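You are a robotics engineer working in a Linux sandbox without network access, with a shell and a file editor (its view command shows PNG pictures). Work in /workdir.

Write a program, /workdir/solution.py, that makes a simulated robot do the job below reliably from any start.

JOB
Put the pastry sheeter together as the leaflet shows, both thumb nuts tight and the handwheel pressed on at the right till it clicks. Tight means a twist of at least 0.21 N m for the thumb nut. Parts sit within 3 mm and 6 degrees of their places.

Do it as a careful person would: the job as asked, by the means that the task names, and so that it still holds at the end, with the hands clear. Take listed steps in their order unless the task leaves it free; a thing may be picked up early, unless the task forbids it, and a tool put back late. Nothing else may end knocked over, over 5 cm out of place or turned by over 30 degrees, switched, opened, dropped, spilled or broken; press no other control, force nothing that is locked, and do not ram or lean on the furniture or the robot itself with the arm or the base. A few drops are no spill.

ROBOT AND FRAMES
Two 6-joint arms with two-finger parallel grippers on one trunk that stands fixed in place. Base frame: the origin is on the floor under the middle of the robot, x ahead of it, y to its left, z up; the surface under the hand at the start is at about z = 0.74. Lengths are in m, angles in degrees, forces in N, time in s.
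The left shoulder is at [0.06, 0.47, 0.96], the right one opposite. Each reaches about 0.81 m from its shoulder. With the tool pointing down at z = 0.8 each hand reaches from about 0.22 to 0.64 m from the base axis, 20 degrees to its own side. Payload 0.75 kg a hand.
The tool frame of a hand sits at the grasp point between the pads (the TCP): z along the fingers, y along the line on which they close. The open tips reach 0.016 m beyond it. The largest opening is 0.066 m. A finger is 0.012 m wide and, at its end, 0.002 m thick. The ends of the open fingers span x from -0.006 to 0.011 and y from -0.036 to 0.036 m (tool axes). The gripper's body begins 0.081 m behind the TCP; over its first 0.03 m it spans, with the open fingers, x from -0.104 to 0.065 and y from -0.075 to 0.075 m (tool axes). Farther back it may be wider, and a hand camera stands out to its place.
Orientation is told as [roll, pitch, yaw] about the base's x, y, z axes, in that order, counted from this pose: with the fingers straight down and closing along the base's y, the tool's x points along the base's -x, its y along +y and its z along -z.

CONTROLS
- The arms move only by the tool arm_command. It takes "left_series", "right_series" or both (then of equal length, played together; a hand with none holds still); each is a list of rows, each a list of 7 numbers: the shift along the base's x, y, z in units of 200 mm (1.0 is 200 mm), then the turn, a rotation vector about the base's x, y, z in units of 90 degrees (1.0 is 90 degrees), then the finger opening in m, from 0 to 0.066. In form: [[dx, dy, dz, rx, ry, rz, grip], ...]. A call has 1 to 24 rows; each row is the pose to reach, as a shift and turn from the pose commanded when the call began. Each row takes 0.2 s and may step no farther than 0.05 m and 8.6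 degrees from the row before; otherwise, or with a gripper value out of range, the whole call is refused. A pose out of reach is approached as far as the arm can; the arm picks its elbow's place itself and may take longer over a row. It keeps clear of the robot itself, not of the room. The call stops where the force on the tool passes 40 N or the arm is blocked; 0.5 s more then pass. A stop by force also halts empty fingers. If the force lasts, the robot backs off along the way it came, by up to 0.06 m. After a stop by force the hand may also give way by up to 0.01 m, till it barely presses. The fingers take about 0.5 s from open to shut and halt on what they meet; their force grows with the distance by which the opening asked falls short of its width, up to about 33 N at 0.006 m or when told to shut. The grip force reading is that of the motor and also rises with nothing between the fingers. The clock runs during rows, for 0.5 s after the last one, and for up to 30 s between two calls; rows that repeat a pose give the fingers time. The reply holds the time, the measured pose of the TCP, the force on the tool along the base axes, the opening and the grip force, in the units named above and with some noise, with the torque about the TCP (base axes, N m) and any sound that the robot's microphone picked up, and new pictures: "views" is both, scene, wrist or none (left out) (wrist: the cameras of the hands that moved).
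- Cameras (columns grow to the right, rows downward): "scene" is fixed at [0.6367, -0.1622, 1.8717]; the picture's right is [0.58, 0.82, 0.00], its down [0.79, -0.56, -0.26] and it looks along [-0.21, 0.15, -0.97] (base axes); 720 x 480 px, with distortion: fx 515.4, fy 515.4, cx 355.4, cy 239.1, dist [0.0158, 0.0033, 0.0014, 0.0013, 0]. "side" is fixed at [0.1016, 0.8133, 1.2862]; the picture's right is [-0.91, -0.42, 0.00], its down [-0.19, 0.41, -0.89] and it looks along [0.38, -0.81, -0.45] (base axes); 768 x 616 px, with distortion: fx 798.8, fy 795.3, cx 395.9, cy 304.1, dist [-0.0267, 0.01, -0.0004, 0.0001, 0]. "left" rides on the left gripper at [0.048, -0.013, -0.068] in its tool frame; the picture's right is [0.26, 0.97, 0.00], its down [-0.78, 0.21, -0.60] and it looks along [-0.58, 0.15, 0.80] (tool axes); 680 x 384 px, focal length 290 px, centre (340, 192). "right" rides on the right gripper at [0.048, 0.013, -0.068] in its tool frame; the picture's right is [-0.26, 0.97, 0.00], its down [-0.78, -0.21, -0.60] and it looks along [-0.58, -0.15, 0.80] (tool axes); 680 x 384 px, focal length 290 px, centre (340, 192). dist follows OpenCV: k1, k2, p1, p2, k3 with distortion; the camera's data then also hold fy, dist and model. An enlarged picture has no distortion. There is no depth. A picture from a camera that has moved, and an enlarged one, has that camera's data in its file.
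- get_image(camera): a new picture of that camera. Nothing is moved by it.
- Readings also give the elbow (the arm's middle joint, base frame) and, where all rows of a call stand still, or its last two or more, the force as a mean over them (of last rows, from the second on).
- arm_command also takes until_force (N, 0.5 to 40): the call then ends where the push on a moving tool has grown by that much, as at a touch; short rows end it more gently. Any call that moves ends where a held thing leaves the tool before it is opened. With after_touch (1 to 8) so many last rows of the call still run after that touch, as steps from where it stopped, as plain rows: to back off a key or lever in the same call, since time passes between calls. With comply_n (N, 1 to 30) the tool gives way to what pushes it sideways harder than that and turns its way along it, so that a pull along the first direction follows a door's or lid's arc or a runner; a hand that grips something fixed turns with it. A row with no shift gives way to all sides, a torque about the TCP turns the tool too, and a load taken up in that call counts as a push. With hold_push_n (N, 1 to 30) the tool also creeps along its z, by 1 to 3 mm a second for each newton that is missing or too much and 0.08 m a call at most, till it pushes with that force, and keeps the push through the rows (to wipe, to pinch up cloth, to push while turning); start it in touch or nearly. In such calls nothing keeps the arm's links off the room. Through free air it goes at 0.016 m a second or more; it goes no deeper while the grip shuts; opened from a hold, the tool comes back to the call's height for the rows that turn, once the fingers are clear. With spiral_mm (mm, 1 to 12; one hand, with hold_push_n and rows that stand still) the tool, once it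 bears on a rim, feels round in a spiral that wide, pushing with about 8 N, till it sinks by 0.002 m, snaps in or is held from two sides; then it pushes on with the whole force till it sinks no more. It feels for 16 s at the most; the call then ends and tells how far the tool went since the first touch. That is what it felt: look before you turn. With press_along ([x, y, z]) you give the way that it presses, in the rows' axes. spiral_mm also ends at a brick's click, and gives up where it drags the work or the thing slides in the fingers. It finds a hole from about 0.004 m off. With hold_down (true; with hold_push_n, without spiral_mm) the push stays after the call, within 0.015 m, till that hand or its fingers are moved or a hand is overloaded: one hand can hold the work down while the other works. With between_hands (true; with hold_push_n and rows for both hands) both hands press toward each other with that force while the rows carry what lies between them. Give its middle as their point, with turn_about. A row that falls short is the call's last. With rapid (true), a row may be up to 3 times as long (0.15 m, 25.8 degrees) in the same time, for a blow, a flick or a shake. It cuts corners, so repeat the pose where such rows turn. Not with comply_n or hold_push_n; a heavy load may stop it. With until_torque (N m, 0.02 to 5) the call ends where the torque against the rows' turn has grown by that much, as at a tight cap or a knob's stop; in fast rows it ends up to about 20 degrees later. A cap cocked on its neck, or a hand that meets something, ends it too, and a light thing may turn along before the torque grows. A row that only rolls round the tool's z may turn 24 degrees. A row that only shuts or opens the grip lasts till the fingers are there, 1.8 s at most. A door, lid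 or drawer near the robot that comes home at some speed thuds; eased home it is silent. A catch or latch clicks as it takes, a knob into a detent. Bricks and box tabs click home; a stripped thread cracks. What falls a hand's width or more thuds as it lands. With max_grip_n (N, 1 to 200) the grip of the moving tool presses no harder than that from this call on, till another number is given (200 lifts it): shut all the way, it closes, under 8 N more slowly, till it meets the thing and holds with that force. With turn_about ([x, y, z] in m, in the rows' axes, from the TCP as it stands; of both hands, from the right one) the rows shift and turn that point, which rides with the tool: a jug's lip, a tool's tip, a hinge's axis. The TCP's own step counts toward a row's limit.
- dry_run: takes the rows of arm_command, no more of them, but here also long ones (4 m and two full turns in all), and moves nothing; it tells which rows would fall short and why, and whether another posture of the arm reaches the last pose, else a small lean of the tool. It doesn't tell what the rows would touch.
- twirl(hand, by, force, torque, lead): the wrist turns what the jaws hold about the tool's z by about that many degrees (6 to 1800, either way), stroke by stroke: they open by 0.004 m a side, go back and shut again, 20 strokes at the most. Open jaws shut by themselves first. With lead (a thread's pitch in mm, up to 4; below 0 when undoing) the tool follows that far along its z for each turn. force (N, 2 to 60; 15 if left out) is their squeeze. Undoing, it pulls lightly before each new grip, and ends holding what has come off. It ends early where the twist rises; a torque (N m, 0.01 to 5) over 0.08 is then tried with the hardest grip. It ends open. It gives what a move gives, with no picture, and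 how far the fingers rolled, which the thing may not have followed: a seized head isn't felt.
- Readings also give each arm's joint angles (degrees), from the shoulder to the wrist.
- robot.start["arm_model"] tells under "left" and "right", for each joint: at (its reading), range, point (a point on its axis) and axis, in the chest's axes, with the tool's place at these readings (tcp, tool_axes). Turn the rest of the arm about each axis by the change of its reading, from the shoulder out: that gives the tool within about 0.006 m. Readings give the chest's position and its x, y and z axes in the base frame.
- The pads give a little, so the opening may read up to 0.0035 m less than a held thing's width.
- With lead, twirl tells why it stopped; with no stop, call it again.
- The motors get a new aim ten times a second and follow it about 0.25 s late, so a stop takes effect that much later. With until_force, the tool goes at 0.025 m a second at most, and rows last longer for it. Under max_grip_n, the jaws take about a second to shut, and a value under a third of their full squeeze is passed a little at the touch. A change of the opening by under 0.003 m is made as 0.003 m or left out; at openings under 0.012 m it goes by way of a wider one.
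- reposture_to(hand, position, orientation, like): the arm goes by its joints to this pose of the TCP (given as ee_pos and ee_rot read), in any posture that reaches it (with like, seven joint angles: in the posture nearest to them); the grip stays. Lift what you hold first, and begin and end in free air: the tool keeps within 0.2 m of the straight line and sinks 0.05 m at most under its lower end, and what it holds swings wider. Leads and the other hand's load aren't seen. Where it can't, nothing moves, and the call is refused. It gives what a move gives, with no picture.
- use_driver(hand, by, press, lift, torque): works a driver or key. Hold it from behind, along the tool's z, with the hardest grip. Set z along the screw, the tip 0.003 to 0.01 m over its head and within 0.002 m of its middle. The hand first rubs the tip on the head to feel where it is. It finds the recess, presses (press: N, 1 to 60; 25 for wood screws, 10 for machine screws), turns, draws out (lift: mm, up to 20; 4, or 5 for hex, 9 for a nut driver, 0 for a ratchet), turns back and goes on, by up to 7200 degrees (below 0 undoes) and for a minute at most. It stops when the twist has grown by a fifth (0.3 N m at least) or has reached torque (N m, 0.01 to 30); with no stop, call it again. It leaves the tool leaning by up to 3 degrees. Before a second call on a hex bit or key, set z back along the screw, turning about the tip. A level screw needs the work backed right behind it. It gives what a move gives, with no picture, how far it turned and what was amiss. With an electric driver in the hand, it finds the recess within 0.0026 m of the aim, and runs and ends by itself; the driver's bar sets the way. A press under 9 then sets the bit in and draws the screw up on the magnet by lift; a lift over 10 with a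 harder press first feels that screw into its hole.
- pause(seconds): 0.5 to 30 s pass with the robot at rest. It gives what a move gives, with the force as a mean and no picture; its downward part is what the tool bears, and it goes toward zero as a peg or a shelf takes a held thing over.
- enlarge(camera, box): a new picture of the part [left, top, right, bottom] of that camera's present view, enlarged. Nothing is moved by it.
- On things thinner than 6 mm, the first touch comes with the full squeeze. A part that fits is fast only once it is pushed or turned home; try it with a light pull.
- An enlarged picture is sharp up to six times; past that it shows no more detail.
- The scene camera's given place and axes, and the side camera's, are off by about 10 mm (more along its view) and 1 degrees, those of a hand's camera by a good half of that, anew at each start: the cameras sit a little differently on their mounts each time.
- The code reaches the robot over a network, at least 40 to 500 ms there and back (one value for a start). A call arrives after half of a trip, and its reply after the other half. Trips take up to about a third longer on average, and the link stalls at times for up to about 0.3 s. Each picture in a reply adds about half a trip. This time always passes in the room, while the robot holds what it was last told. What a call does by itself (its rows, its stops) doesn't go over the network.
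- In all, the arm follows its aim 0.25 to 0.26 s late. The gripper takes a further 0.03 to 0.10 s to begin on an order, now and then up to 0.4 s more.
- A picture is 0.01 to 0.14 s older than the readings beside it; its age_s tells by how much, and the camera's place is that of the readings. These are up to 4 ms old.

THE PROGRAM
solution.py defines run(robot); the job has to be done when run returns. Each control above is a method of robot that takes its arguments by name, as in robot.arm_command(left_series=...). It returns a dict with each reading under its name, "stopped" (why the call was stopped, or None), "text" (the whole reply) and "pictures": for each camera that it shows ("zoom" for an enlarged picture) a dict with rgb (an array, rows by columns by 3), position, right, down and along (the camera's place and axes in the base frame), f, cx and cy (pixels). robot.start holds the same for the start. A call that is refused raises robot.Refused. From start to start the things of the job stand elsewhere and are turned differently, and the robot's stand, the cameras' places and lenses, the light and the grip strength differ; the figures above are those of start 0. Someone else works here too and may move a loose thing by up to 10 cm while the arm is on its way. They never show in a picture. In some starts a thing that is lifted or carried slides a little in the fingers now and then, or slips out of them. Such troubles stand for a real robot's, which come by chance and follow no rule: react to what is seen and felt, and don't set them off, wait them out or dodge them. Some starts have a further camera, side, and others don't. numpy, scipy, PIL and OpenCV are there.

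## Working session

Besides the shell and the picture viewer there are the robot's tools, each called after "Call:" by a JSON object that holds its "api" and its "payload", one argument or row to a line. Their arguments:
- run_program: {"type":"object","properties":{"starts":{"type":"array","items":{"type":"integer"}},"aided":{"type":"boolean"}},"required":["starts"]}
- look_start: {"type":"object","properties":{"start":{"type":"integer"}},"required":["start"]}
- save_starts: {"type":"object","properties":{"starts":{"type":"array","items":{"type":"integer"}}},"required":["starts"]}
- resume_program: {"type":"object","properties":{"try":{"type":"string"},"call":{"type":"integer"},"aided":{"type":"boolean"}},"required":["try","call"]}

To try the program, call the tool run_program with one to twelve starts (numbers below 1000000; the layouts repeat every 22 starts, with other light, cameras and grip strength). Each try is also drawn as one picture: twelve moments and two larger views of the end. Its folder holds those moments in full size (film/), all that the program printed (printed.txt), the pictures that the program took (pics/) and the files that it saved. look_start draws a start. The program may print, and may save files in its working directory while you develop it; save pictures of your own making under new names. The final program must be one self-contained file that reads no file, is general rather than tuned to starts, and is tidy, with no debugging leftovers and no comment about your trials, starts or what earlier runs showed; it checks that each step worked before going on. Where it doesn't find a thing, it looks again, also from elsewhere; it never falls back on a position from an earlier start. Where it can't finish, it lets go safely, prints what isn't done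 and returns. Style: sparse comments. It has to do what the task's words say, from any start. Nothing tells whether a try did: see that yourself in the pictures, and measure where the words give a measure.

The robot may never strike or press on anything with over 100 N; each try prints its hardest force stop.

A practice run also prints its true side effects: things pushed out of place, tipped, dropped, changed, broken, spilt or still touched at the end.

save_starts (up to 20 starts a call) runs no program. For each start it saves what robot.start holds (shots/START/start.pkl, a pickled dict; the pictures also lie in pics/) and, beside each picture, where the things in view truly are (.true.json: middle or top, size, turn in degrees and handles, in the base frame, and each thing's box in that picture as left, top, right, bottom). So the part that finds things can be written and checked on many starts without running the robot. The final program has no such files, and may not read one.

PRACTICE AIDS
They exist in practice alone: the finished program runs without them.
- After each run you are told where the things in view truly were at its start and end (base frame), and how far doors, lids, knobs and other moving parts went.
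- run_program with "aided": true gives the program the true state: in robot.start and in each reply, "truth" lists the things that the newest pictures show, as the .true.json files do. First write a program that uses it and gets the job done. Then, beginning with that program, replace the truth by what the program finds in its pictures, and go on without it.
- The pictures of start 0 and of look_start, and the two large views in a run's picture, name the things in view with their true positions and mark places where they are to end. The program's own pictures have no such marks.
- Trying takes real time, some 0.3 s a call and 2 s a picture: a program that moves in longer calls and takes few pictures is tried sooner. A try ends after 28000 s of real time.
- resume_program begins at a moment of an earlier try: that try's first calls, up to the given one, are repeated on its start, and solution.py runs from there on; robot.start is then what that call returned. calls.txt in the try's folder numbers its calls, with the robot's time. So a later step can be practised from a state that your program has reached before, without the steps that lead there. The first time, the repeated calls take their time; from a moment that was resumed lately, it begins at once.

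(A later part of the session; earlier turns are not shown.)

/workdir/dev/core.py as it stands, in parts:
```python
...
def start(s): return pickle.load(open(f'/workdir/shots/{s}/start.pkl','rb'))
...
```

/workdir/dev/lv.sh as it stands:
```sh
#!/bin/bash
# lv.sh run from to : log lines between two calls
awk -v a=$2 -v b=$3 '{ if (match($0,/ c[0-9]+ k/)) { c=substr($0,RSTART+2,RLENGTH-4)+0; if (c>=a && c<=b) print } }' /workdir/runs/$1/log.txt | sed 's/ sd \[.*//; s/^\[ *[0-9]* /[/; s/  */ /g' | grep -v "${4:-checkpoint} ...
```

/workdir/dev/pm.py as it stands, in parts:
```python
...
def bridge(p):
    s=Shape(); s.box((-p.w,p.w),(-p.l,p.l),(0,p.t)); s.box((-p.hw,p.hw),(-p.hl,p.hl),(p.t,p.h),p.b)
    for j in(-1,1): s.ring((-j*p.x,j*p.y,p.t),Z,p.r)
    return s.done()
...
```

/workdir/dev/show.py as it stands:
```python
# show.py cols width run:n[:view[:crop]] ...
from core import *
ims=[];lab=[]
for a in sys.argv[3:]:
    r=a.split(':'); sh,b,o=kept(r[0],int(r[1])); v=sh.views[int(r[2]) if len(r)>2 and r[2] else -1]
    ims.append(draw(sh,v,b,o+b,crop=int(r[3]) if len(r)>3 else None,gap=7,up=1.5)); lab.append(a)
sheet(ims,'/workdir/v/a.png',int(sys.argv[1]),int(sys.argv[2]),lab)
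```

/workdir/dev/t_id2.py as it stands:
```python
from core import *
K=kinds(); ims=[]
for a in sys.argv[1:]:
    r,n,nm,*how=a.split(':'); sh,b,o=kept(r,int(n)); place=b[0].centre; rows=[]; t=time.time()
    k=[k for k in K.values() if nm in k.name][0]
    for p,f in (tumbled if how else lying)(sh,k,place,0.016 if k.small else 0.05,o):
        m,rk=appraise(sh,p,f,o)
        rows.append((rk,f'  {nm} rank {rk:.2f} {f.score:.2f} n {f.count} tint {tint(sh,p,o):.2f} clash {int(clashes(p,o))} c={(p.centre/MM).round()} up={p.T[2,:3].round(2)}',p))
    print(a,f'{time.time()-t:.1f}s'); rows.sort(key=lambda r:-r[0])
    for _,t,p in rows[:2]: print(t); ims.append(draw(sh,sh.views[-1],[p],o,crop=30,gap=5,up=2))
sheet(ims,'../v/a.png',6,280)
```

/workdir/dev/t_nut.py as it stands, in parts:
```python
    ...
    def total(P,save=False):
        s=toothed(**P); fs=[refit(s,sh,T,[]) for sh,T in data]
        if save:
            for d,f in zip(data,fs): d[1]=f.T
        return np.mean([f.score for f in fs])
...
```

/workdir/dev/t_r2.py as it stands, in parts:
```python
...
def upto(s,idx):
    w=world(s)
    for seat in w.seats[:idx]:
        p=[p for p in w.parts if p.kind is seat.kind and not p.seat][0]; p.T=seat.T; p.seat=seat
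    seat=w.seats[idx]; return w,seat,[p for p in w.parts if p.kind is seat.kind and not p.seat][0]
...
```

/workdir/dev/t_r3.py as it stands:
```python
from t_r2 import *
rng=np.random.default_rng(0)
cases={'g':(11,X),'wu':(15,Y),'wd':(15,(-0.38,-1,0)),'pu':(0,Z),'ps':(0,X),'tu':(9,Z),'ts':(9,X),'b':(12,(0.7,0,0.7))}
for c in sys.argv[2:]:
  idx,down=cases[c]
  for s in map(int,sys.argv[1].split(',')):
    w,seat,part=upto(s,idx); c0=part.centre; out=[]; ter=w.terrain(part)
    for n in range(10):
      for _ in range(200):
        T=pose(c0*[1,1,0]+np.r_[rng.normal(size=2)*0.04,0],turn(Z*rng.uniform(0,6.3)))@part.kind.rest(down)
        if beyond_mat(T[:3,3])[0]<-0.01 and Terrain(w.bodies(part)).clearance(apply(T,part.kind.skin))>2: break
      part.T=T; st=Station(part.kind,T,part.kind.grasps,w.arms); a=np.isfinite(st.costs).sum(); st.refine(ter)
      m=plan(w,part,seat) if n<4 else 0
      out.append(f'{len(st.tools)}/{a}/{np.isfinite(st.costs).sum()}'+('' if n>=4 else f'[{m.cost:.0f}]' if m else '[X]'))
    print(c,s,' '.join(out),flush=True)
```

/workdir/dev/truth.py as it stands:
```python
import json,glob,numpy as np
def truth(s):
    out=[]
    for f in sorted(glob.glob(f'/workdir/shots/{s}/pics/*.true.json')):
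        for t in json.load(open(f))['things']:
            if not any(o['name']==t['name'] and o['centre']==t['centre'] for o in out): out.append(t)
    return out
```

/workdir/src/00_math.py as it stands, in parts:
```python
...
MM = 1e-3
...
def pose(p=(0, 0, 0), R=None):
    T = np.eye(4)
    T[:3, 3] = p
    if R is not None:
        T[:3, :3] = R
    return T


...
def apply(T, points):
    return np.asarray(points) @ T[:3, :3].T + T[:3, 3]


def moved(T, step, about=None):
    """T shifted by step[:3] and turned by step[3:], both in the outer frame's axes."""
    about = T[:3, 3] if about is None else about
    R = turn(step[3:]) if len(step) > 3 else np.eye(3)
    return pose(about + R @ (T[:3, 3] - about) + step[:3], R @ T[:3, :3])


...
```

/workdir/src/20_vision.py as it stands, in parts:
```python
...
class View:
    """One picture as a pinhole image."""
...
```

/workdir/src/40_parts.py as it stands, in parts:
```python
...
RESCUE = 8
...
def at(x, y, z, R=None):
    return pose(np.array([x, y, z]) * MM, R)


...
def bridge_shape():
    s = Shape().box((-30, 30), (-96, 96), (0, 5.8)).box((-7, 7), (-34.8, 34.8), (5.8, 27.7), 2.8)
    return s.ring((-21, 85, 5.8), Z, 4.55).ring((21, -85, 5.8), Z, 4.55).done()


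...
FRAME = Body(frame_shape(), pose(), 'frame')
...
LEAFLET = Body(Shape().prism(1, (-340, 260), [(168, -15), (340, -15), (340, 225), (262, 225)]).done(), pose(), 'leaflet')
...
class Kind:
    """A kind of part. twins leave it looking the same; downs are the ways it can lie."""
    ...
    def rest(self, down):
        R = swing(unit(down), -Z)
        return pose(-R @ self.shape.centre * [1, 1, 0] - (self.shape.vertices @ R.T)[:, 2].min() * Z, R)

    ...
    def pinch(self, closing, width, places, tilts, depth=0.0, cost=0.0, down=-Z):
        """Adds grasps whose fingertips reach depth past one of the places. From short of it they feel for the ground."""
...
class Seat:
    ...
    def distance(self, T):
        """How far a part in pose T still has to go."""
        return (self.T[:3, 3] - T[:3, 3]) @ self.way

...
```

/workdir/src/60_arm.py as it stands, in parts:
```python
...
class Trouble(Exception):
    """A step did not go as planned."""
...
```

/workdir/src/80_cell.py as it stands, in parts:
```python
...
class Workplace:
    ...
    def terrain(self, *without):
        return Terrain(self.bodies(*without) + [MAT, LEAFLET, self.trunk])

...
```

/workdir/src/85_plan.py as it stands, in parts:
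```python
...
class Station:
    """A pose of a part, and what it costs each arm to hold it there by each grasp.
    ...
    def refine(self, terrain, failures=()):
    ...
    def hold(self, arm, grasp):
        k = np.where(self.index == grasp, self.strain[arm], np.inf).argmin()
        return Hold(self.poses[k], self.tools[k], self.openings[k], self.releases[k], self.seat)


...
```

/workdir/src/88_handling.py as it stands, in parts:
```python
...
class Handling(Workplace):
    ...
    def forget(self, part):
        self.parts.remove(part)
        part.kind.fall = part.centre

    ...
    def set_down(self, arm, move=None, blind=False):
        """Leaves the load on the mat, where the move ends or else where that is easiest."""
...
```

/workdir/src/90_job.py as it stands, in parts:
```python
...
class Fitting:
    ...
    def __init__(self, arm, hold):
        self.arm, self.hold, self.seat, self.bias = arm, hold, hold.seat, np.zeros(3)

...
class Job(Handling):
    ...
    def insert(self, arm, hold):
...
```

```bash
cd /workdir; python3 - <<'E'
import sys; sys.path.insert(0,'/workdir/dev'); from ed import sub
sub('85', """        sideways = np.array([bool(seat) and abs(g.T[2, 1]) > 0.9 and kind.long for g in grasps])
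        twin, self.index = np.nonzero((tools[..., 2, 2] < -0.25) & (np.abs(tools[..., 2, 1]) < askew) | sideways)
""", """        sideways = np.array([bool(seat) and abs(g.T[2, 1]) > 0.9 and kind.long and g.width > 0.04 for g in grasps])
        twin, self.index = np.nonzero((tools[..., 2, 2] < -0.25) & (np.abs(tools[..., 2, 1]) < askew) | sideways)
""")
sub('85', """        rests = rests + [kind.rest((0, 1, -0.4))]
""", """        rests = rests + [kind.rest((0, 1, -0.4) if kind.holder is None else (1, 0, -0.55))]
""")
sub('85', "# Let go while it leans on one end, it falls on its feet.", "# Let go while it leans on an edge, it falls on its feet.")
sub('85', """def plan(place, part, seat, holder=None, ignore=()):
    \"\"\"The next move that brings the part towards its seat, by way of the mat if need be, or None.

    Without a seat the part is only put aside. With a holder it is in that arm's hand already.\"\"\"""",
"""def plan(place, part, seat, holder=None, ignore=(), drop=0.0):
    \"\"\"The next move that brings the part towards its seat, by way of the mat if need be, or None.

    Without a seat the part is only put aside, drop above the mat. With a holder it is in that arm's hand already.\"\"\"""")
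sub('85', """        spots = [Station(kind, T, grasps, arms, askew=0.2 if goal else 0.3) for T in poses]
""", """        for T in poses:
            askew = 0.6 if drop or np.abs(T[2, :3]).max() < 0.9 and kind.long else 0.2 if goal else 0.3
            spots.append(Station(kind, moved(T, drop * Z), grasps, arms, askew=askew))
""")
sub('88', """        move = move or plan(self, arm.load, None, arm)
        if not move:
""", """        for drop in (0, 2, 8, 20):
            move = move or plan(self, arm.load, None, arm, drop=drop * MM)
        if not move:
""")
sub('88', """        part.T = pose(part.T[:3, 3] * [1, 1, 0] + hold.T[2, 3] * Z, hold.T[:3, :3])
        return part
""", """        part.T = pose(part.T[:3, 3] * [1, 1, 0] + hold.T[2, 3] * Z, hold.T[:3, :3])
        if blind or move.drop:
            self.forget(part)
""")
sub('88', "                self.forget(self.set_down(arm, blind=True))", "                self.set_down(arm, blind=True)")
sub('85', """    def __init__(self, arm, grasp, holds, cost):
        self.arm, self.grasp, self.holds, self.cost = arm, grasp, holds, cost
""", """    def __init__(self, arm, grasp, holds, cost, drop=0.0):
        self.arm, self.grasp, self.holds, self.cost, self.drop = arm, grasp, holds, cost, drop
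""")
sub('85', "holds, total.min())", "holds, total.min(), drop)")
sub('40', """    bridge = Kind('bridge plate', 'steel', bridge_shape(), halves, [-Z], at(-74.5, 290, 8.5), 3.2)
    bridge.pinch(X, 14, [(0, y, 13) for y in (0, -14)], leaning)
""", """    bridge = Kind('bridge plate', 'steel', bridge_shape(), halves, [-Z, (1, 0, 1.08)], at(-74.5, 290, 8.5), 3.2)
    bridge.pinch(X, 14, [(0, y, 13) for y in (0, -14)], leaning)
    bridge.pinch(Z, 5.8, [(-18, 0, 2.9)], leaning, 0, RESCUE, X)
""")
sub('40', "for b in halves], [X], at(-170, 0, 22.5))", "for b in halves], [X, -Z], at(-170, 0, 22.5))")
E
grep -n "set_down(" src/*.py; dev/lv.sh 033_start94 800 1000 'checkpoint\|sheeter\|above\|==' 170 | grep -n -i "wheel\|shut\|at grasp\|TROUBLE" | head -50
```

```text
src/88_handling.py:189:    def set_down(self, arm, move=None, blind=False):
src/88_handling.py:226:                self.set_down(arm, blind=True)
src/88_handling.py:236:                        self.set_down(arm)
src/90_job.py:249:        return self.insert(arm, move.end) if move and move.end.seat else self.set_down(arm, move)
10:[c864 k269] plan handwheel: right g25 w14 cost 4.3 via 0 [0.0, 3.9] tilt [1, 60] open 27 rel 5 
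12:[c870 k269] recheck handwheel 0.80 0.80 n 522 p=[-147.7 -190.3 37.1] r=[-0.1 2.6 -0. ] by [-0.28 -0.68 0.2 ]
13:[c872 k270] at grasp [-1.14 0.64 0.8 0.16 0.24 -0.14]
14:[c873 k270] shut 13.4 of 14.0 force 33.1 [-1.24 0.54 0.5 0.16 0.23 0.16]
16:[c876 k271] INJECT handwheel p=[-148.7 -191.5 77.9] r=[-1.3 2.4 -0. ]
17:[c877 k271] TROUBLE injected drop
19:[c884 k273] confirm handwheel 0.08 0.02 n 471 p=[-144.7 -190.1 38.2] r=[-1.1 0. -0.6]
20:[c885 k275] examine scene lying [-156. -148. 8.] [('handwheel', 0.79)] p=[-153.1 -150.3 19.3] r=[ 50.5 -86.8 -65.9]
21:[c885 k275] plan handwheel: right g209 w22 cost 21.5 via 1 [0.1, 1.4, 0.0, 3.9] tilt [23, 60] open 35 rel 0 p=[-147.6 -190. 38.2] r=[173.9 -0. 46.6]
22:[c885 k275] plan handwheel: right g209 w22 cost 21.5 via 1 [0.1, 1.4, 0.0, 3.9] tilt [23, 60] open 35 rel 0 p=[-147.6 -190. 38.2] r=[173.9 -0. 46.6]
23:[c888 k275] recheck handwheel 0.73 0.73 n 558 p=[-152.8 -154.1 17. ] r=[ 50.7 -88.1 -64.8] by [ 0.5 -3.97 -2.24]
24:[c891 k276] at grasp [ 1.49 -0.52 -0.46 0.18 0.01 0.15]
25:[c892 k276] shut 0.0 of 22.0 force 26.1 [ 3.51 0.6 1.18 0.44 -0.26 -0.17]
26:[c894 k276] TROUBLE the fingers missed the handwheel
27:[c895 k277] plan handwheel: right g125 w22 cost 21.7 via 1 [0.2, 1.4, 0.2, 3.9] tilt [21, 60] open 35 rel 0 p=[-147.6 -190. 38.2] r=[ 90. -0. 155.9]
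28:[c895 k277] plan handwheel: right g125 w22 cost 21.7 via 1 [0.2, 1.4, 0.2, 3.9] tilt [21, 60] open 35 rel 0 p=[-147.6 -190. 38.2] r=[ 90. -0. 155.9]
30:[c900 k277] recheck handwheel 0.75 0.75 n 595 p=[-149.9 -149.7 17.4] r=[ 46.7 -83.5 -67.2] by [2.04 4.53 0.46]
31:[c903 k278] at grasp [-0.05 -0.05 -1. -0.08 0.1 -0.24]
32:[c904 k278] shut 0.0 of 22.0 force 25.6 [ 1.26 1.83 0.86 0.38 -0.16 0.17]
33:[c906 k278] TROUBLE the fingers missed the handwheel
34:[c907 k279] plan handwheel: right g69 w22 cost 21.8 via 1 [0.4, 1.4, 0.0, 3.9] tilt [33, 60] open 35 rel 0 p=[-147.6 -190. 38.2] r=[ 0. 0. 180.]
35:[c907 k279] plan handwheel: right g69 w22 cost 21.8 via 1 [0.4, 1.4, 0.0, 3.9] tilt [33, 60] open 35 rel 0 p=[-147.6 -190. 38.2] r=[ 0. 0. 180.]
36:[c910 k279] recheck handwheel 0.76 0.76 n 421 p=[-148.8 -141.9 17.5] r=[ 45.3 -76.7 -72.5] by [0.25 8.42 0.02]
37:[c912 k280] at grasp [ 0.89 -0. -0.16 -0.17 -0.03 0.08]
38:[c913 k280] shut 0.0 of 22.0 force 25.7 [ 1.06 -0.32 -0.57 -0.26 -0.02 0.14]
39:[c915 k280] TROUBLE the fingers missed the handwheel
40:[c916 k281] plan handwheel: right g153 w22 cost 22.4 via 1 [0.6, 1.4, 0.2, 3.9] tilt [17, 60] open 35 rel 0 p=[-147.6 -190. 38.2] r=[127.3 -0. 127.3]
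41:[c916 k281] plan handwheel: right g153 w22 cost 22.4 via 1 [0.6, 1.4, 0.2, 3.9] tilt [17, 60] open 35 rel 0 p=[-147.6 -190. 38.2] r=[127.3 -0. 127.3]
42:[c921 k281] recheck handwheel 0.74 0.74 n 643 p=[-149.6 -146.6 16.7] r=[ 53.9 -88. -66.9] by [ 1.12 -5.05 -0.89]
43:[c921 k282] plan handwheel: right g181 w22 cost 22.3 via 1 [0.7, 1.4, 0.0, 3.9] tilt [16, 60] open 35 rel 0 p=[-147.6 -190. 38.2] r=[155.9 -0. 90. ]
44:[c924 k282] recheck handwheel 0.76 0.76 n 672 p=[-149.8 -146.5 16.3] r=[ 53.4 -87.3 -67.5] by [-0.32 0.23 -0.41]
45:[c926 k283] at grasp [-0.43 -0.75 0.73 -0.07 0.03 0.02]
46:[c927 k283] shut 0.0 of 22.0 force 25.8 [-0.68 -0.14 1.54 0.05 -0.04 -0.01]
47:[c929 k283] TROUBLE the fingers missed the handwheel
48:[c930 k284] plan handwheel: right g153 w22 cost 23.5 via 1 [1.7, 1.4, 0.2, 3.9] tilt [17, 60] open 35 rel 0 p=[-147.6 -190. 38.2] r=[127.3 -0. 127.3]
49:[c930 k284] plan handwheel: right g153 w22 cost 23.5 via 1 [1.7, 1.4, 0.2, 3.9] tilt [17, 60] open 35 rel 0 p=[-147.6 -190. 38.2] r=[127.3 -0. 127.3]
50:[c934 k284] recheck handwheel 0.77 0.77 n 572 p=[-146.1 -145.3 16.5] r=[ 53.4 -86.8 -68. ] by [3.67 1.18 0.14]
51:[c937 k285] at grasp [ 0.26 0.56 1.69 0.2 -0.11 0.05]
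52:[c938 k285] shut 0.0 of 22.0 force 25.4 [ 0.53 1.02 1.91 0.39 -0.15 0.14]
53:[c940 k285] TROUBLE the fingers missed the handwheel
54:[c940 k285] FAILED handwheel the fingers missed the handwheel
```

```bash
cd /workdir/dev; python3 show.py 3 520 033_start94:276 033_start94:278 033_start94:285
```

```text
(no output)
```

View /workdir/v/a.png

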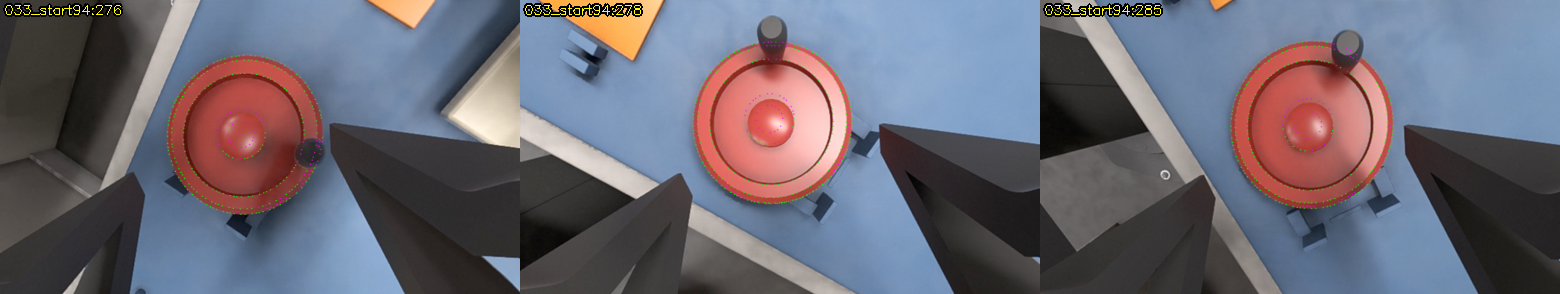

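```bash
cd /workdir/dev; grep -n "wheel" ../runs/033_start{90,92,95,98,101,109}/log.txt | grep "examine\|recheck" | cut -c1-190; python3 t_id2.py 033_start94:275:wheel:t 033_start94:276:wheel:t 033_start94:278:wheel:t 033_start94:285:wheel:t 033_start94:276:wheel 033_start94:278:wheel
```

```text
../runs/033_start90/log.txt:557:[2096 c732 k355]  recheck handwheel 0.76 0.76 n 583 p=[-147.9 -190.    37.5] r=[-0.1  1.4  0.1] by [-0.02 -0.07 -0.46]
../runs/033_start90/log.txt:574:[2129 c752 k364]  examine scene lying [-134. -234.    8.] [('handwheel', 0.8)] p=[-137.6 -227.3   18.5] r=[107.  -27.4 -10.2]
../runs/033_start90/log.txt:576:[2135 c754 k364]  recheck handwheel 0.74 0.74 n 468 p=[-137.8 -227.1   20. ] r=[107.6 -27.1 -10.7] by [-0.28  0.36  1.54]
../runs/033_start90/log.txt:590:[2181 c775 k369]  recheck handwheel 0.71 0.71 n 582 p=[-147.9 -189.6   36.8] r=[-179.9    0.1    1.7] by [-0.17 -0.73 -1.36]
../runs/033_start92/log.txt:560:[3085 c805 k264]  recheck handwheel 0.82 0.82 n 592 p=[-148.4 -189.7   37.8] r=[-0.   3.4 -0.2] by [-0.95  0.19 -0.3 ]
../runs/033_start92/log.txt:575:[3122 c822 k271]  examine scene lying [-228.  -96.    8.] [('handwheel', 0.0)] p=[-246.9  -40.     5.3] r=[  32.2 -108.7  -89.4]
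../runs/033_start92/log.txt:576:[3123 c823 k272]  examine scene lying [ -80. -186.    8.] [('handwheel', 0.05)] p=[ -89.3 -203.3   18.2] r=[93.5 44.9 88.6]
../runs/033_start92/log.txt:577:[3130 c824 k273]  examine scene tumbled [ -82. -186.    8.] [('handwheel', 0.74)] p=[ -78.6 -185.7   33.7] r=[ 2.5 43.7 -6.1]
../runs/033_start92/log.txt:578:[3140 c827 k273]  recheck handwheel 0.89 0.89 n 553 p=[ -77.4 -186.2   36.5] r=[ 2.4 44.6 -6.4] by [ 1.19 -0.49  2.87]
../runs/033_start92/log.txt:580:[3147 c829 k274]  recheck handwheel 0.85 0.85 n 606 p=[ -77.2 -186.2   36.6] r=[ 2.4 45.2 -6.3] by [ 0.22 -0.    0.12]
../runs/033_start95/log.txt:637:[3283 c868 k291]  recheck handwheel 0.80 0.80 n 528 p=[-147.9 -189.9   37.2] r=[-0.2  2.7 -0. ] by [-0.89 -1.35 -0.51]
../runs/033_start95/log.txt:648:[3312 c883 k297]  examine scene lying [-144. -246.    8.] [('handwheel', 0.76)] p=[-139.6 -237.6   18.5] r=[85.6 30.9 65.7]
../runs/033_start95/log.txt:651:[3323 c885 k297]  recheck handwheel 0.77 0.77 n 472 p=[-140.9 -238.4   19.4] r=[84.3 31.  65.6] by [-1.22 -0.95  0.91]
../runs/033_start95/log.txt:665:[3388 c907 k302]  recheck handwheel 0.75 0.75 n 541 p=[-148.  -189.9   37.8] r=[ -34.3    0.  -176.5] by [-0.34 -0.62 -0.38]
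../runs/033_start95/log.txt:690:[3472 c940 k317]  examine scene lying [  10. -116.    8.] [('handwheel', 0.0)] None
../runs/033_start95/log.txt:691:[3480 c941 k318]  examine scene tumbled [ 63. -30.  87.] [('handwheel', 0.32)] p=[ 50.5   6.1 215.1] r=[-17.4  24.6  89.7]
../runs/033_start95/log.txt:692:[3491 c942 k319]  examine scene tumbled [-56. -56.  86.] [('handwheel', 0.25)] p=[-22.2 -26.7 172.1] r=[122.9 124.5 -21. ]
../runs/033_start95/log.txt:693:[3502 c943 k320]  examine scene tumbled [ 61. -83.  87.] [('handwheel', 0.65)] p=[  42.2 -126.5  285.6] r=[-142.    -6.3  101.5]
../runs/033_start95/log.txt:694:[3512 c948 k320]  recheck handwheel 0.07 0.05 n 636 p=[  43.9 -127.4  286.2] r=[142.2 -14.2 -94.8] by [ 2.15 -1.04 -2.25]
../runs/033_start95/log.txt:699:[3538 c952 k321]  recheck handwheel 0.13 0.10 n 722 p=[  54.6 -139.   306.9] r=[ 96.7 -41.1 -90.4] by [-5.85  0.8  -2.38]
../runs/033_start95/log.txt:703:[3563 c956 k322]  recheck handwheel 0.56 0.42 n 675 p=[  88.6 -130.9  325.7] r=[ 55.1  30.1 -76.9] by [-5.96  5.25  0.81]
../runs/033_start95/log.txt:712:[3585 c964 k327]  examine scene lying [   8. -116.    8.] [('handwheel', 0.0)] None
../runs/033_start95/log.txt:713:[3592 c965 k328]  examine scene tumbled [ 62. -30.  87.] [('handwheel', 0.29)] p=[ 50.3 -83.  237.4] r=[ 51.9 -45.9  76.9]
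../runs/033_start95/log.txt:714:[3604 c966 k329]  examine scene tumbled [ 61. -83.  91.] [('handwheel', 0.66)] p=[  39.6 -125.3  284.8] r=[-142.2   -6.   101.3]
../runs/033_start95/log.txt:715:[3615 c971 k329]  recheck handwheel 0.06 0.05 n 631 p=[  42.7 -125.6  283.6] r=[ 136.5   -8.4 -102.1] by [ 2.99 -0.36 -3.75]
../runs/033_start95/log.txt:720:[3642 c975 k330]  recheck handwheel 0.13 0.10 n 665 p=[  52.2 -137.8  308.1] r=[ 89.6 -50.2 -83.7] by [-7.68 -2.16 -2.57]
../runs/033_start95/log.txt:729:[3662 c982 k335]  examine scene lying [   8. -116.    8.] [('handwheel', 0.0)] None
../runs/033_start95/log.txt:730:[3670 c983 k336]  examine scene tumbled [ 62. -28.  87.] [('handwheel', 0.29)] p=[ 49.3 -83.8 231.7] r=[ 50.7 -44.9  76.8]
../runs/033_start95/log.txt:731:[3682 c984 k337]  examine scene tumbled [ 61. -82.  95.] [('handwheel', 0.65)] p=[  40.6 -126.6  298.7] r=[-69.4  -9.7 163.3]
../runs/033_start95/log.txt:732:[3695 c988 k337]  recheck handwheel 0.07 0.05 n 691 p=[  44.7 -125.6  301.5] r=[  61.9   -3.8 -163.7] by [3.63 0.98 1.24]
../runs/033_start95/log.txt:739:[3723 c994 k339]  recheck handwheel 0.22 0.16 n 549 p=[  87.7 -125.6  320.2] r=[ 49.5 -30.8 -73.3] by [-1.81 -2.09 -1.78]
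../runs/033_start95/log.txt:743:[3740 c998 k340]  recheck handwheel 0.19 0.14 n 335 p=[  43.9 -123.6  356.5] r=[-87.5  58.3  47.4] by [ 3.98 -2.78 -2.73]
../runs/033_start95/log.txt:747:[3761 c1001 k341]  recheck handwheel 0.05 0.03 n 558 p=[  14.2 -128.9  378.2] r=[-84.3 -62.9 102.2] by [-0.91  0.35 -0.42]
../runs/033_start95/log.txt:751:[3780 c1004 k342]  recheck handwheel 0.17 0.13 n 572 p=[  35.  -102.9  409.7] r=[ 12.   18.7 -95.1] by [ 2.43 -3.79 -6.51]
../runs/033_start95/log.txt:755:[3798 c1007 k343]  recheck handwheel 0.22 0.17 n 601 p=[  -9.2 -109.4  418.2] r=[-35.  -64.4  89.1] by [ 0.72 -0.07  0.28]
../runs/033_start98/log.txt:604:[3131 c806 k295]  recheck handwheel 0.79 0.79 n 521 p=[-147.7 -190.3   37.3] r=[-0.1  2.7 -0. ] by [-0.04 -0.66  0.11]
../runs/033_start98/log.txt:617:[3162 c823 k303]  examine scene lying [-136. -230.    8.] [('handwheel', 0.8)] p=[-136.3 -224.    15.8] r=[101.1   5.3  35.9]
../runs/033_start98/log.txt:620:[3176 c826 k303]  recheck handwheel 0.83 0.83 n 653 p=[-136.2 -226.    20.1] r=[101.2   6.8  34.2] by [-0.13 -2.12  4.24]
../runs/033_start98/log.txt:634:[3237 c847 k308]  recheck handwheel 0.78 0.78 n 515 p=[-152.7 -189.3   37.1] r=[-173.3   -0.9  -42.8] by [-6.74 -0.35 -0.91]
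../runs/033_start101/log.txt:569:[2995 c755 k274]  recheck handwheel 0.78 0.78 n 548 p=[-148.  -190.5   37.7] r=[-0.3  3.2  0.2] by [-0.27 -0.63 -0.15]
../runs/033_start101/log.txt:584:[3037 c772 k281]  examine scene lying [-134. -230.    8.] [('handwheel', 0.78)] p=[-134.  -222.7   18.4] r=[81.7 25.8 64.2]
../runs/033_start101/log.txt:587:[3048 c775 k281]  recheck handwheel 0.76 0.76 n 693 p=[-134.5 -223.7   20. ] r=[82.9 27.6 62.6] by [-0.84 -1.08  1.43]
../runs/033_start101/log.txt:601:[3107 c796 k286]  recheck handwheel 0.78 0.78 n 481 p=[-147.8 -189.5   38. ] r=[ -36.8    0.2 -176.1] by [ 0.46 -0.69 -0.17]
../runs/033_start109/log.txt:557:[2880 c778 k268]  recheck handwheel 0.87 0.87 n 531 p=[-148.2 -190.4   37.8] r=[-0.2  2.7 -0. ] by [-1.45 -0.66 -0.06]
../runs/033_start109/log.txt:572:[2927 c795 k275]  examine scene lying [-132. -226.    8.] [('handwheel', 0.73)] p=[-132.2 -222.1   16.8] r=[83.1 29.1 66.8]
../runs/033_start109/log.txt:575:[2940 c797 k275]  recheck handwheel 0.81 0.81 n 448 p=[-132.8 -223.6   20.2] r=[82.9 30.5 65.5] by [-0.71 -1.59  3.25]
../runs/033_start109/log.txt:589:[3014 c818 k280]  recheck handwheel 0.85 0.85 n 572 p=[-151.8 -190.1   38. ] r=[ -38.5   -0.4 -175.8] by [-5.82 -0.77 -0.22]
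../runs/033_start109/log.txt:591:[3020 c821 k281]  recheck handwheel 0.86 0.86 n 552 p=[-151.9 -190.4   37.7] r=[ -19.5   -0.7 -178.8] by [-0.05 -0.28 -0.34]
../runs/033_start109/log.txt:593:[3025 c824 k282]  recheck handwheel 0.83 0.83 n 371 p=[-152.1 -189.7   38. ] r=[ 19.7  -0.2 178.8] by [-0.22  0.65  0.36]
033_start94:275:wheel:t 5.3s
  wheel rank 1.91 0.79 n 365 tint 1.00 clash 0 c=[-153. -149.   23.] up=[ 0.22 -0.96 -0.17]
  wheel rank 1.91 0.79 n 360 tint 1.00 clash 0 c=[-154. -154.    6.] up=[0.17 0.96 0.24]
033_start94:276:wheel:t 5.1s
  wheel rank 1.93 0.74 n 607 tint 1.00 clash 0 c=[-153. -151.   25.] up=[ 0.23 -0.95  0.21]
  wheel rank 1.89 0.73 n 549 tint 1.00 clash 0 c=[-153. -157.    9.] up=[-0.03  0.95 -0.3 ]
033_start94:278:wheel:t 5.1s
  wheel rank 2.30 0.87 n 643 tint 1.00 clash 0 c=[-149. -147.   25.] up=[-0.22 -0.95 -0.2 ]
  wheel rank 2.30 0.87 n 643 tint 1.00 clash 0 c=[-149. -147.   25.] up=[-0.22 -0.95 -0.2 ]
033_start94:285:wheel:t 5.2s
  wheel rank 2.31 0.88 n 627 tint 1.00 clash 0 c=[-146. -143.   25.] up=[-0.12 -0.97 -0.2 ]
  wheel rank 2.17 0.83 n 611 tint 1.00 clash 0 c=[-146. -143.   25.] up=[ 0.2  -0.97 -0.12]
033_start94:276:wheel 0.4s
  wheel rank 1.87 0.73 n 557 tint 1.00 clash 0 c=[-153. -157.    9.] up=[ 0.3   0.95 -0.  ]
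  wheel rank 1.86 0.72 n 552 tint 1.00 clash 0 c=[-153. -157.    9.] up=[0.28 0.95 0.1 ]
033_start94:278:wheel 0.4s
  wheel rank 1.97 0.76 n 588 tint 1.00 clash 0 c=[-151. -152.    9.] up=[0.29 0.95 0.1 ]
  wheel rank 1.96 0.75 n 595 tint 1.00 clash 0 c=[-151. -152.    9.] up=[ 0.31  0.95 -0.01]
```

View /workdir/v/a.png

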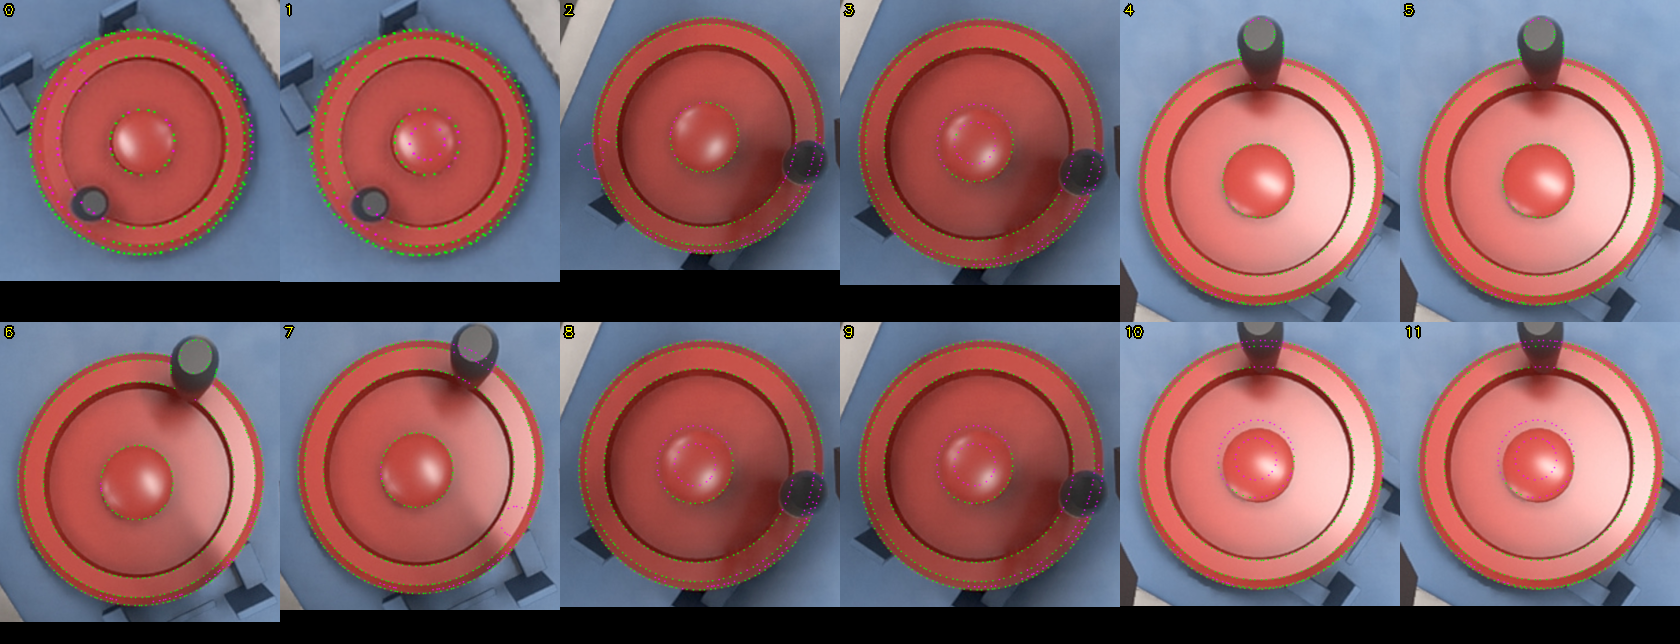

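```bash
cd /workdir; python3 - <<'E'
import sys; sys.path.insert(0,'/workdir/dev'); from ed import sub
sub('88', """            if merit < enough:
""", """            if merit < enough or part.missed and kind.fall is not None:
""")
sub('70', """    if not part.kind.small:
        return 1.35 if turned else 1.15
""", """    if part.missed:
        return 1.03
    if not part.kind.small:
        return 1.35 if turned else 1.15
""")
sub('40', "self.kind, self.seat, self.parting, self.failures, self.tries, self.score = kind, None, None, [], 0, 0",
 "self.kind, self.seat, self.parting, self.score = kind, None, None, 0\n        self.failures, self.tries, self.missed = [], 0, False")
sub('88', """            raise Trouble(f'the fingers missed the {part.name}')""", """            part.missed = miss < 3.5 * MM
            raise Trouble(f'the fingers missed the {part.name}')""")
sub('80', """        if merit > 0.5:
            self.parts.append(part)

    def hunt""", """        if merit > 0.5:
            self.parts.append(part)
            if part.kind.fall is not None:
                # The leaflet's place is known only roughly, but it stands behind what has rolled against it.
                overlap = 3 * MM - LEAFLET.distance(apply(part.T, part.kind.skin)).min()
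                LEAFLET.T = pose(min(LEAFLET.T[0, 3] + max(overlap, 0), 0.03) * X)

    def hunt""")
sub('80', "self.wide, FRAME.T = View(robot.start['pictures']['scene']), pose()", "self.wide, FRAME.T, LEAFLET.T = View(robot.start['pictures']['scene']), pose(), pose()")
E
cd dev; cat t_r2.py | head -30; cat > t_r4.py <<'E'
from t_r2 import *
import core
for s in map(int,sys.argv[1].split(',')):
    w,seat,part=upto(s,6); out=[]
    for y in (-150,0,100,200):
        part.T=at(176,y,4); LEAFLET.T=pose()
        LEAFLET.T=pose(min(3*MM-LEAFLET.distance(apply(part.T,part.kind.skin)).min(),0.03)*X)
        st=Station(part.kind,part.T,part.kind.grasps,w.arms); a=np.isfinite(st.costs).sum(); st.refine(w.terrain(part))
        m=plan(w,part,seat)
        out.append(f'{len(st.tools)}/{a}/{np.isfinite(st.costs).sum()}'+(f'[{m.cost:.0f}]' if m else '[X]'))
    print(s,LEAFLET.T[0,3],*out,flush=True)
E
python3 t_r4.py 0,5,13,8,2; sed -i "s/'b':(12,(0.7,0,0.7))/'b':(12,(1,0,1.08)),'ge':(11,-Z)/" t_r3.py; python3 t_r3.py 0,8,2 b ge
```

```text
from t_plan import *
def upto(s,idx):
    w=world(s)
    for seat in w.seats[:idx]:
        p=[p for p in w.parts if p.kind is seat.kind and not p.seat][0]; p.T=seat.T; p.seat=seat
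    seat=w.seats[idx]; return w,seat,[p for p in w.parts if p.kind is seat.kind and not p.seat][0]
if __name__=='__main__':
  for s in (0,8,4,13):
    w,seat,part=upto(s,11); gs=[g for g in part.kind.grasps if g.groping]
    st=Station(part.kind,seat.T,gs,w.arms,seat); a=st.costs.copy(); st.refine(w.terrain(part))
    print(s,[(x.shoulder[:2]).round(2) for x in w.arms]); print(np.c_[a[:,::2],st.costs[:,::2]].round(1))
    if s==0:
      for k in range(0,len(st.tools)//2,2):
        print(st.tools[k][:3,2].round(2),st.tools[k][2,1].round(),[(x.postures(st.tools[k][None])[0][0]/DEG).round() for x in w.arms])
0 0.02128679049326351 1140/90/6[12] 1140/0/0[X] 1140/0/0[X] 1140/4/0[X]
5 0.02128679049326351 1140/60/0[X] 1140/0/0[X] 1140/90/4[18] 1140/90/6[10]
13 0.02128679049326351 1140/84/4[18] 1140/18/0[X] 1140/90/4[12] 1140/90/6[8]
8 0.02128679049326351 1140/54/0[X] 1140/0/0[X] 1140/0/0[X] 1140/52/0[X]
2 0.02128679049326351 1140/62/0[X] 1140/0/0[X] 1140/0/0[X] 1140/54/0[X]
b 0 14/6/6[X] 18/18/13[X] 14/8/8[X] 18/18/13[X] 18/12/10 18/18/13 18/12/10 14/8/7 14/14/13 14/10/10
b 8 14/10/9[X] 18/12/11[X] 18/14/14[X] 14/8/8[X] 14/10/10 14/8/8 18/12/11 14/10/10 14/10/10 14/7/7
b 2 18/14/14[X] 14/8/8[X] 18/12/10[X] 14/10/10[X] 14/9/8 14/8/8 14/9/9 14/10/9 14/10/8 14/8/8
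ge 0 60/23/16[4] 60/46/26[4] 60/20/16[4] 60/9/8[11] 60/45/26 60/15/15 36/36/20 60/38/23 60/38/16 60/20/20
ge 8 60/28/28[4] 60/36/34[3] 60/34/14[6] 36/34/31[5] 60/38/14 36/34/15 60/46/32 60/30/30 36/28/4 60/27/27
ge 2 36/26/2[12] 36/24/15[7] 60/41/22[5] 60/16/16[5] 60/44/34 60/36/34 36/34/14 60/38/22 36/32/12 60/24/24
```

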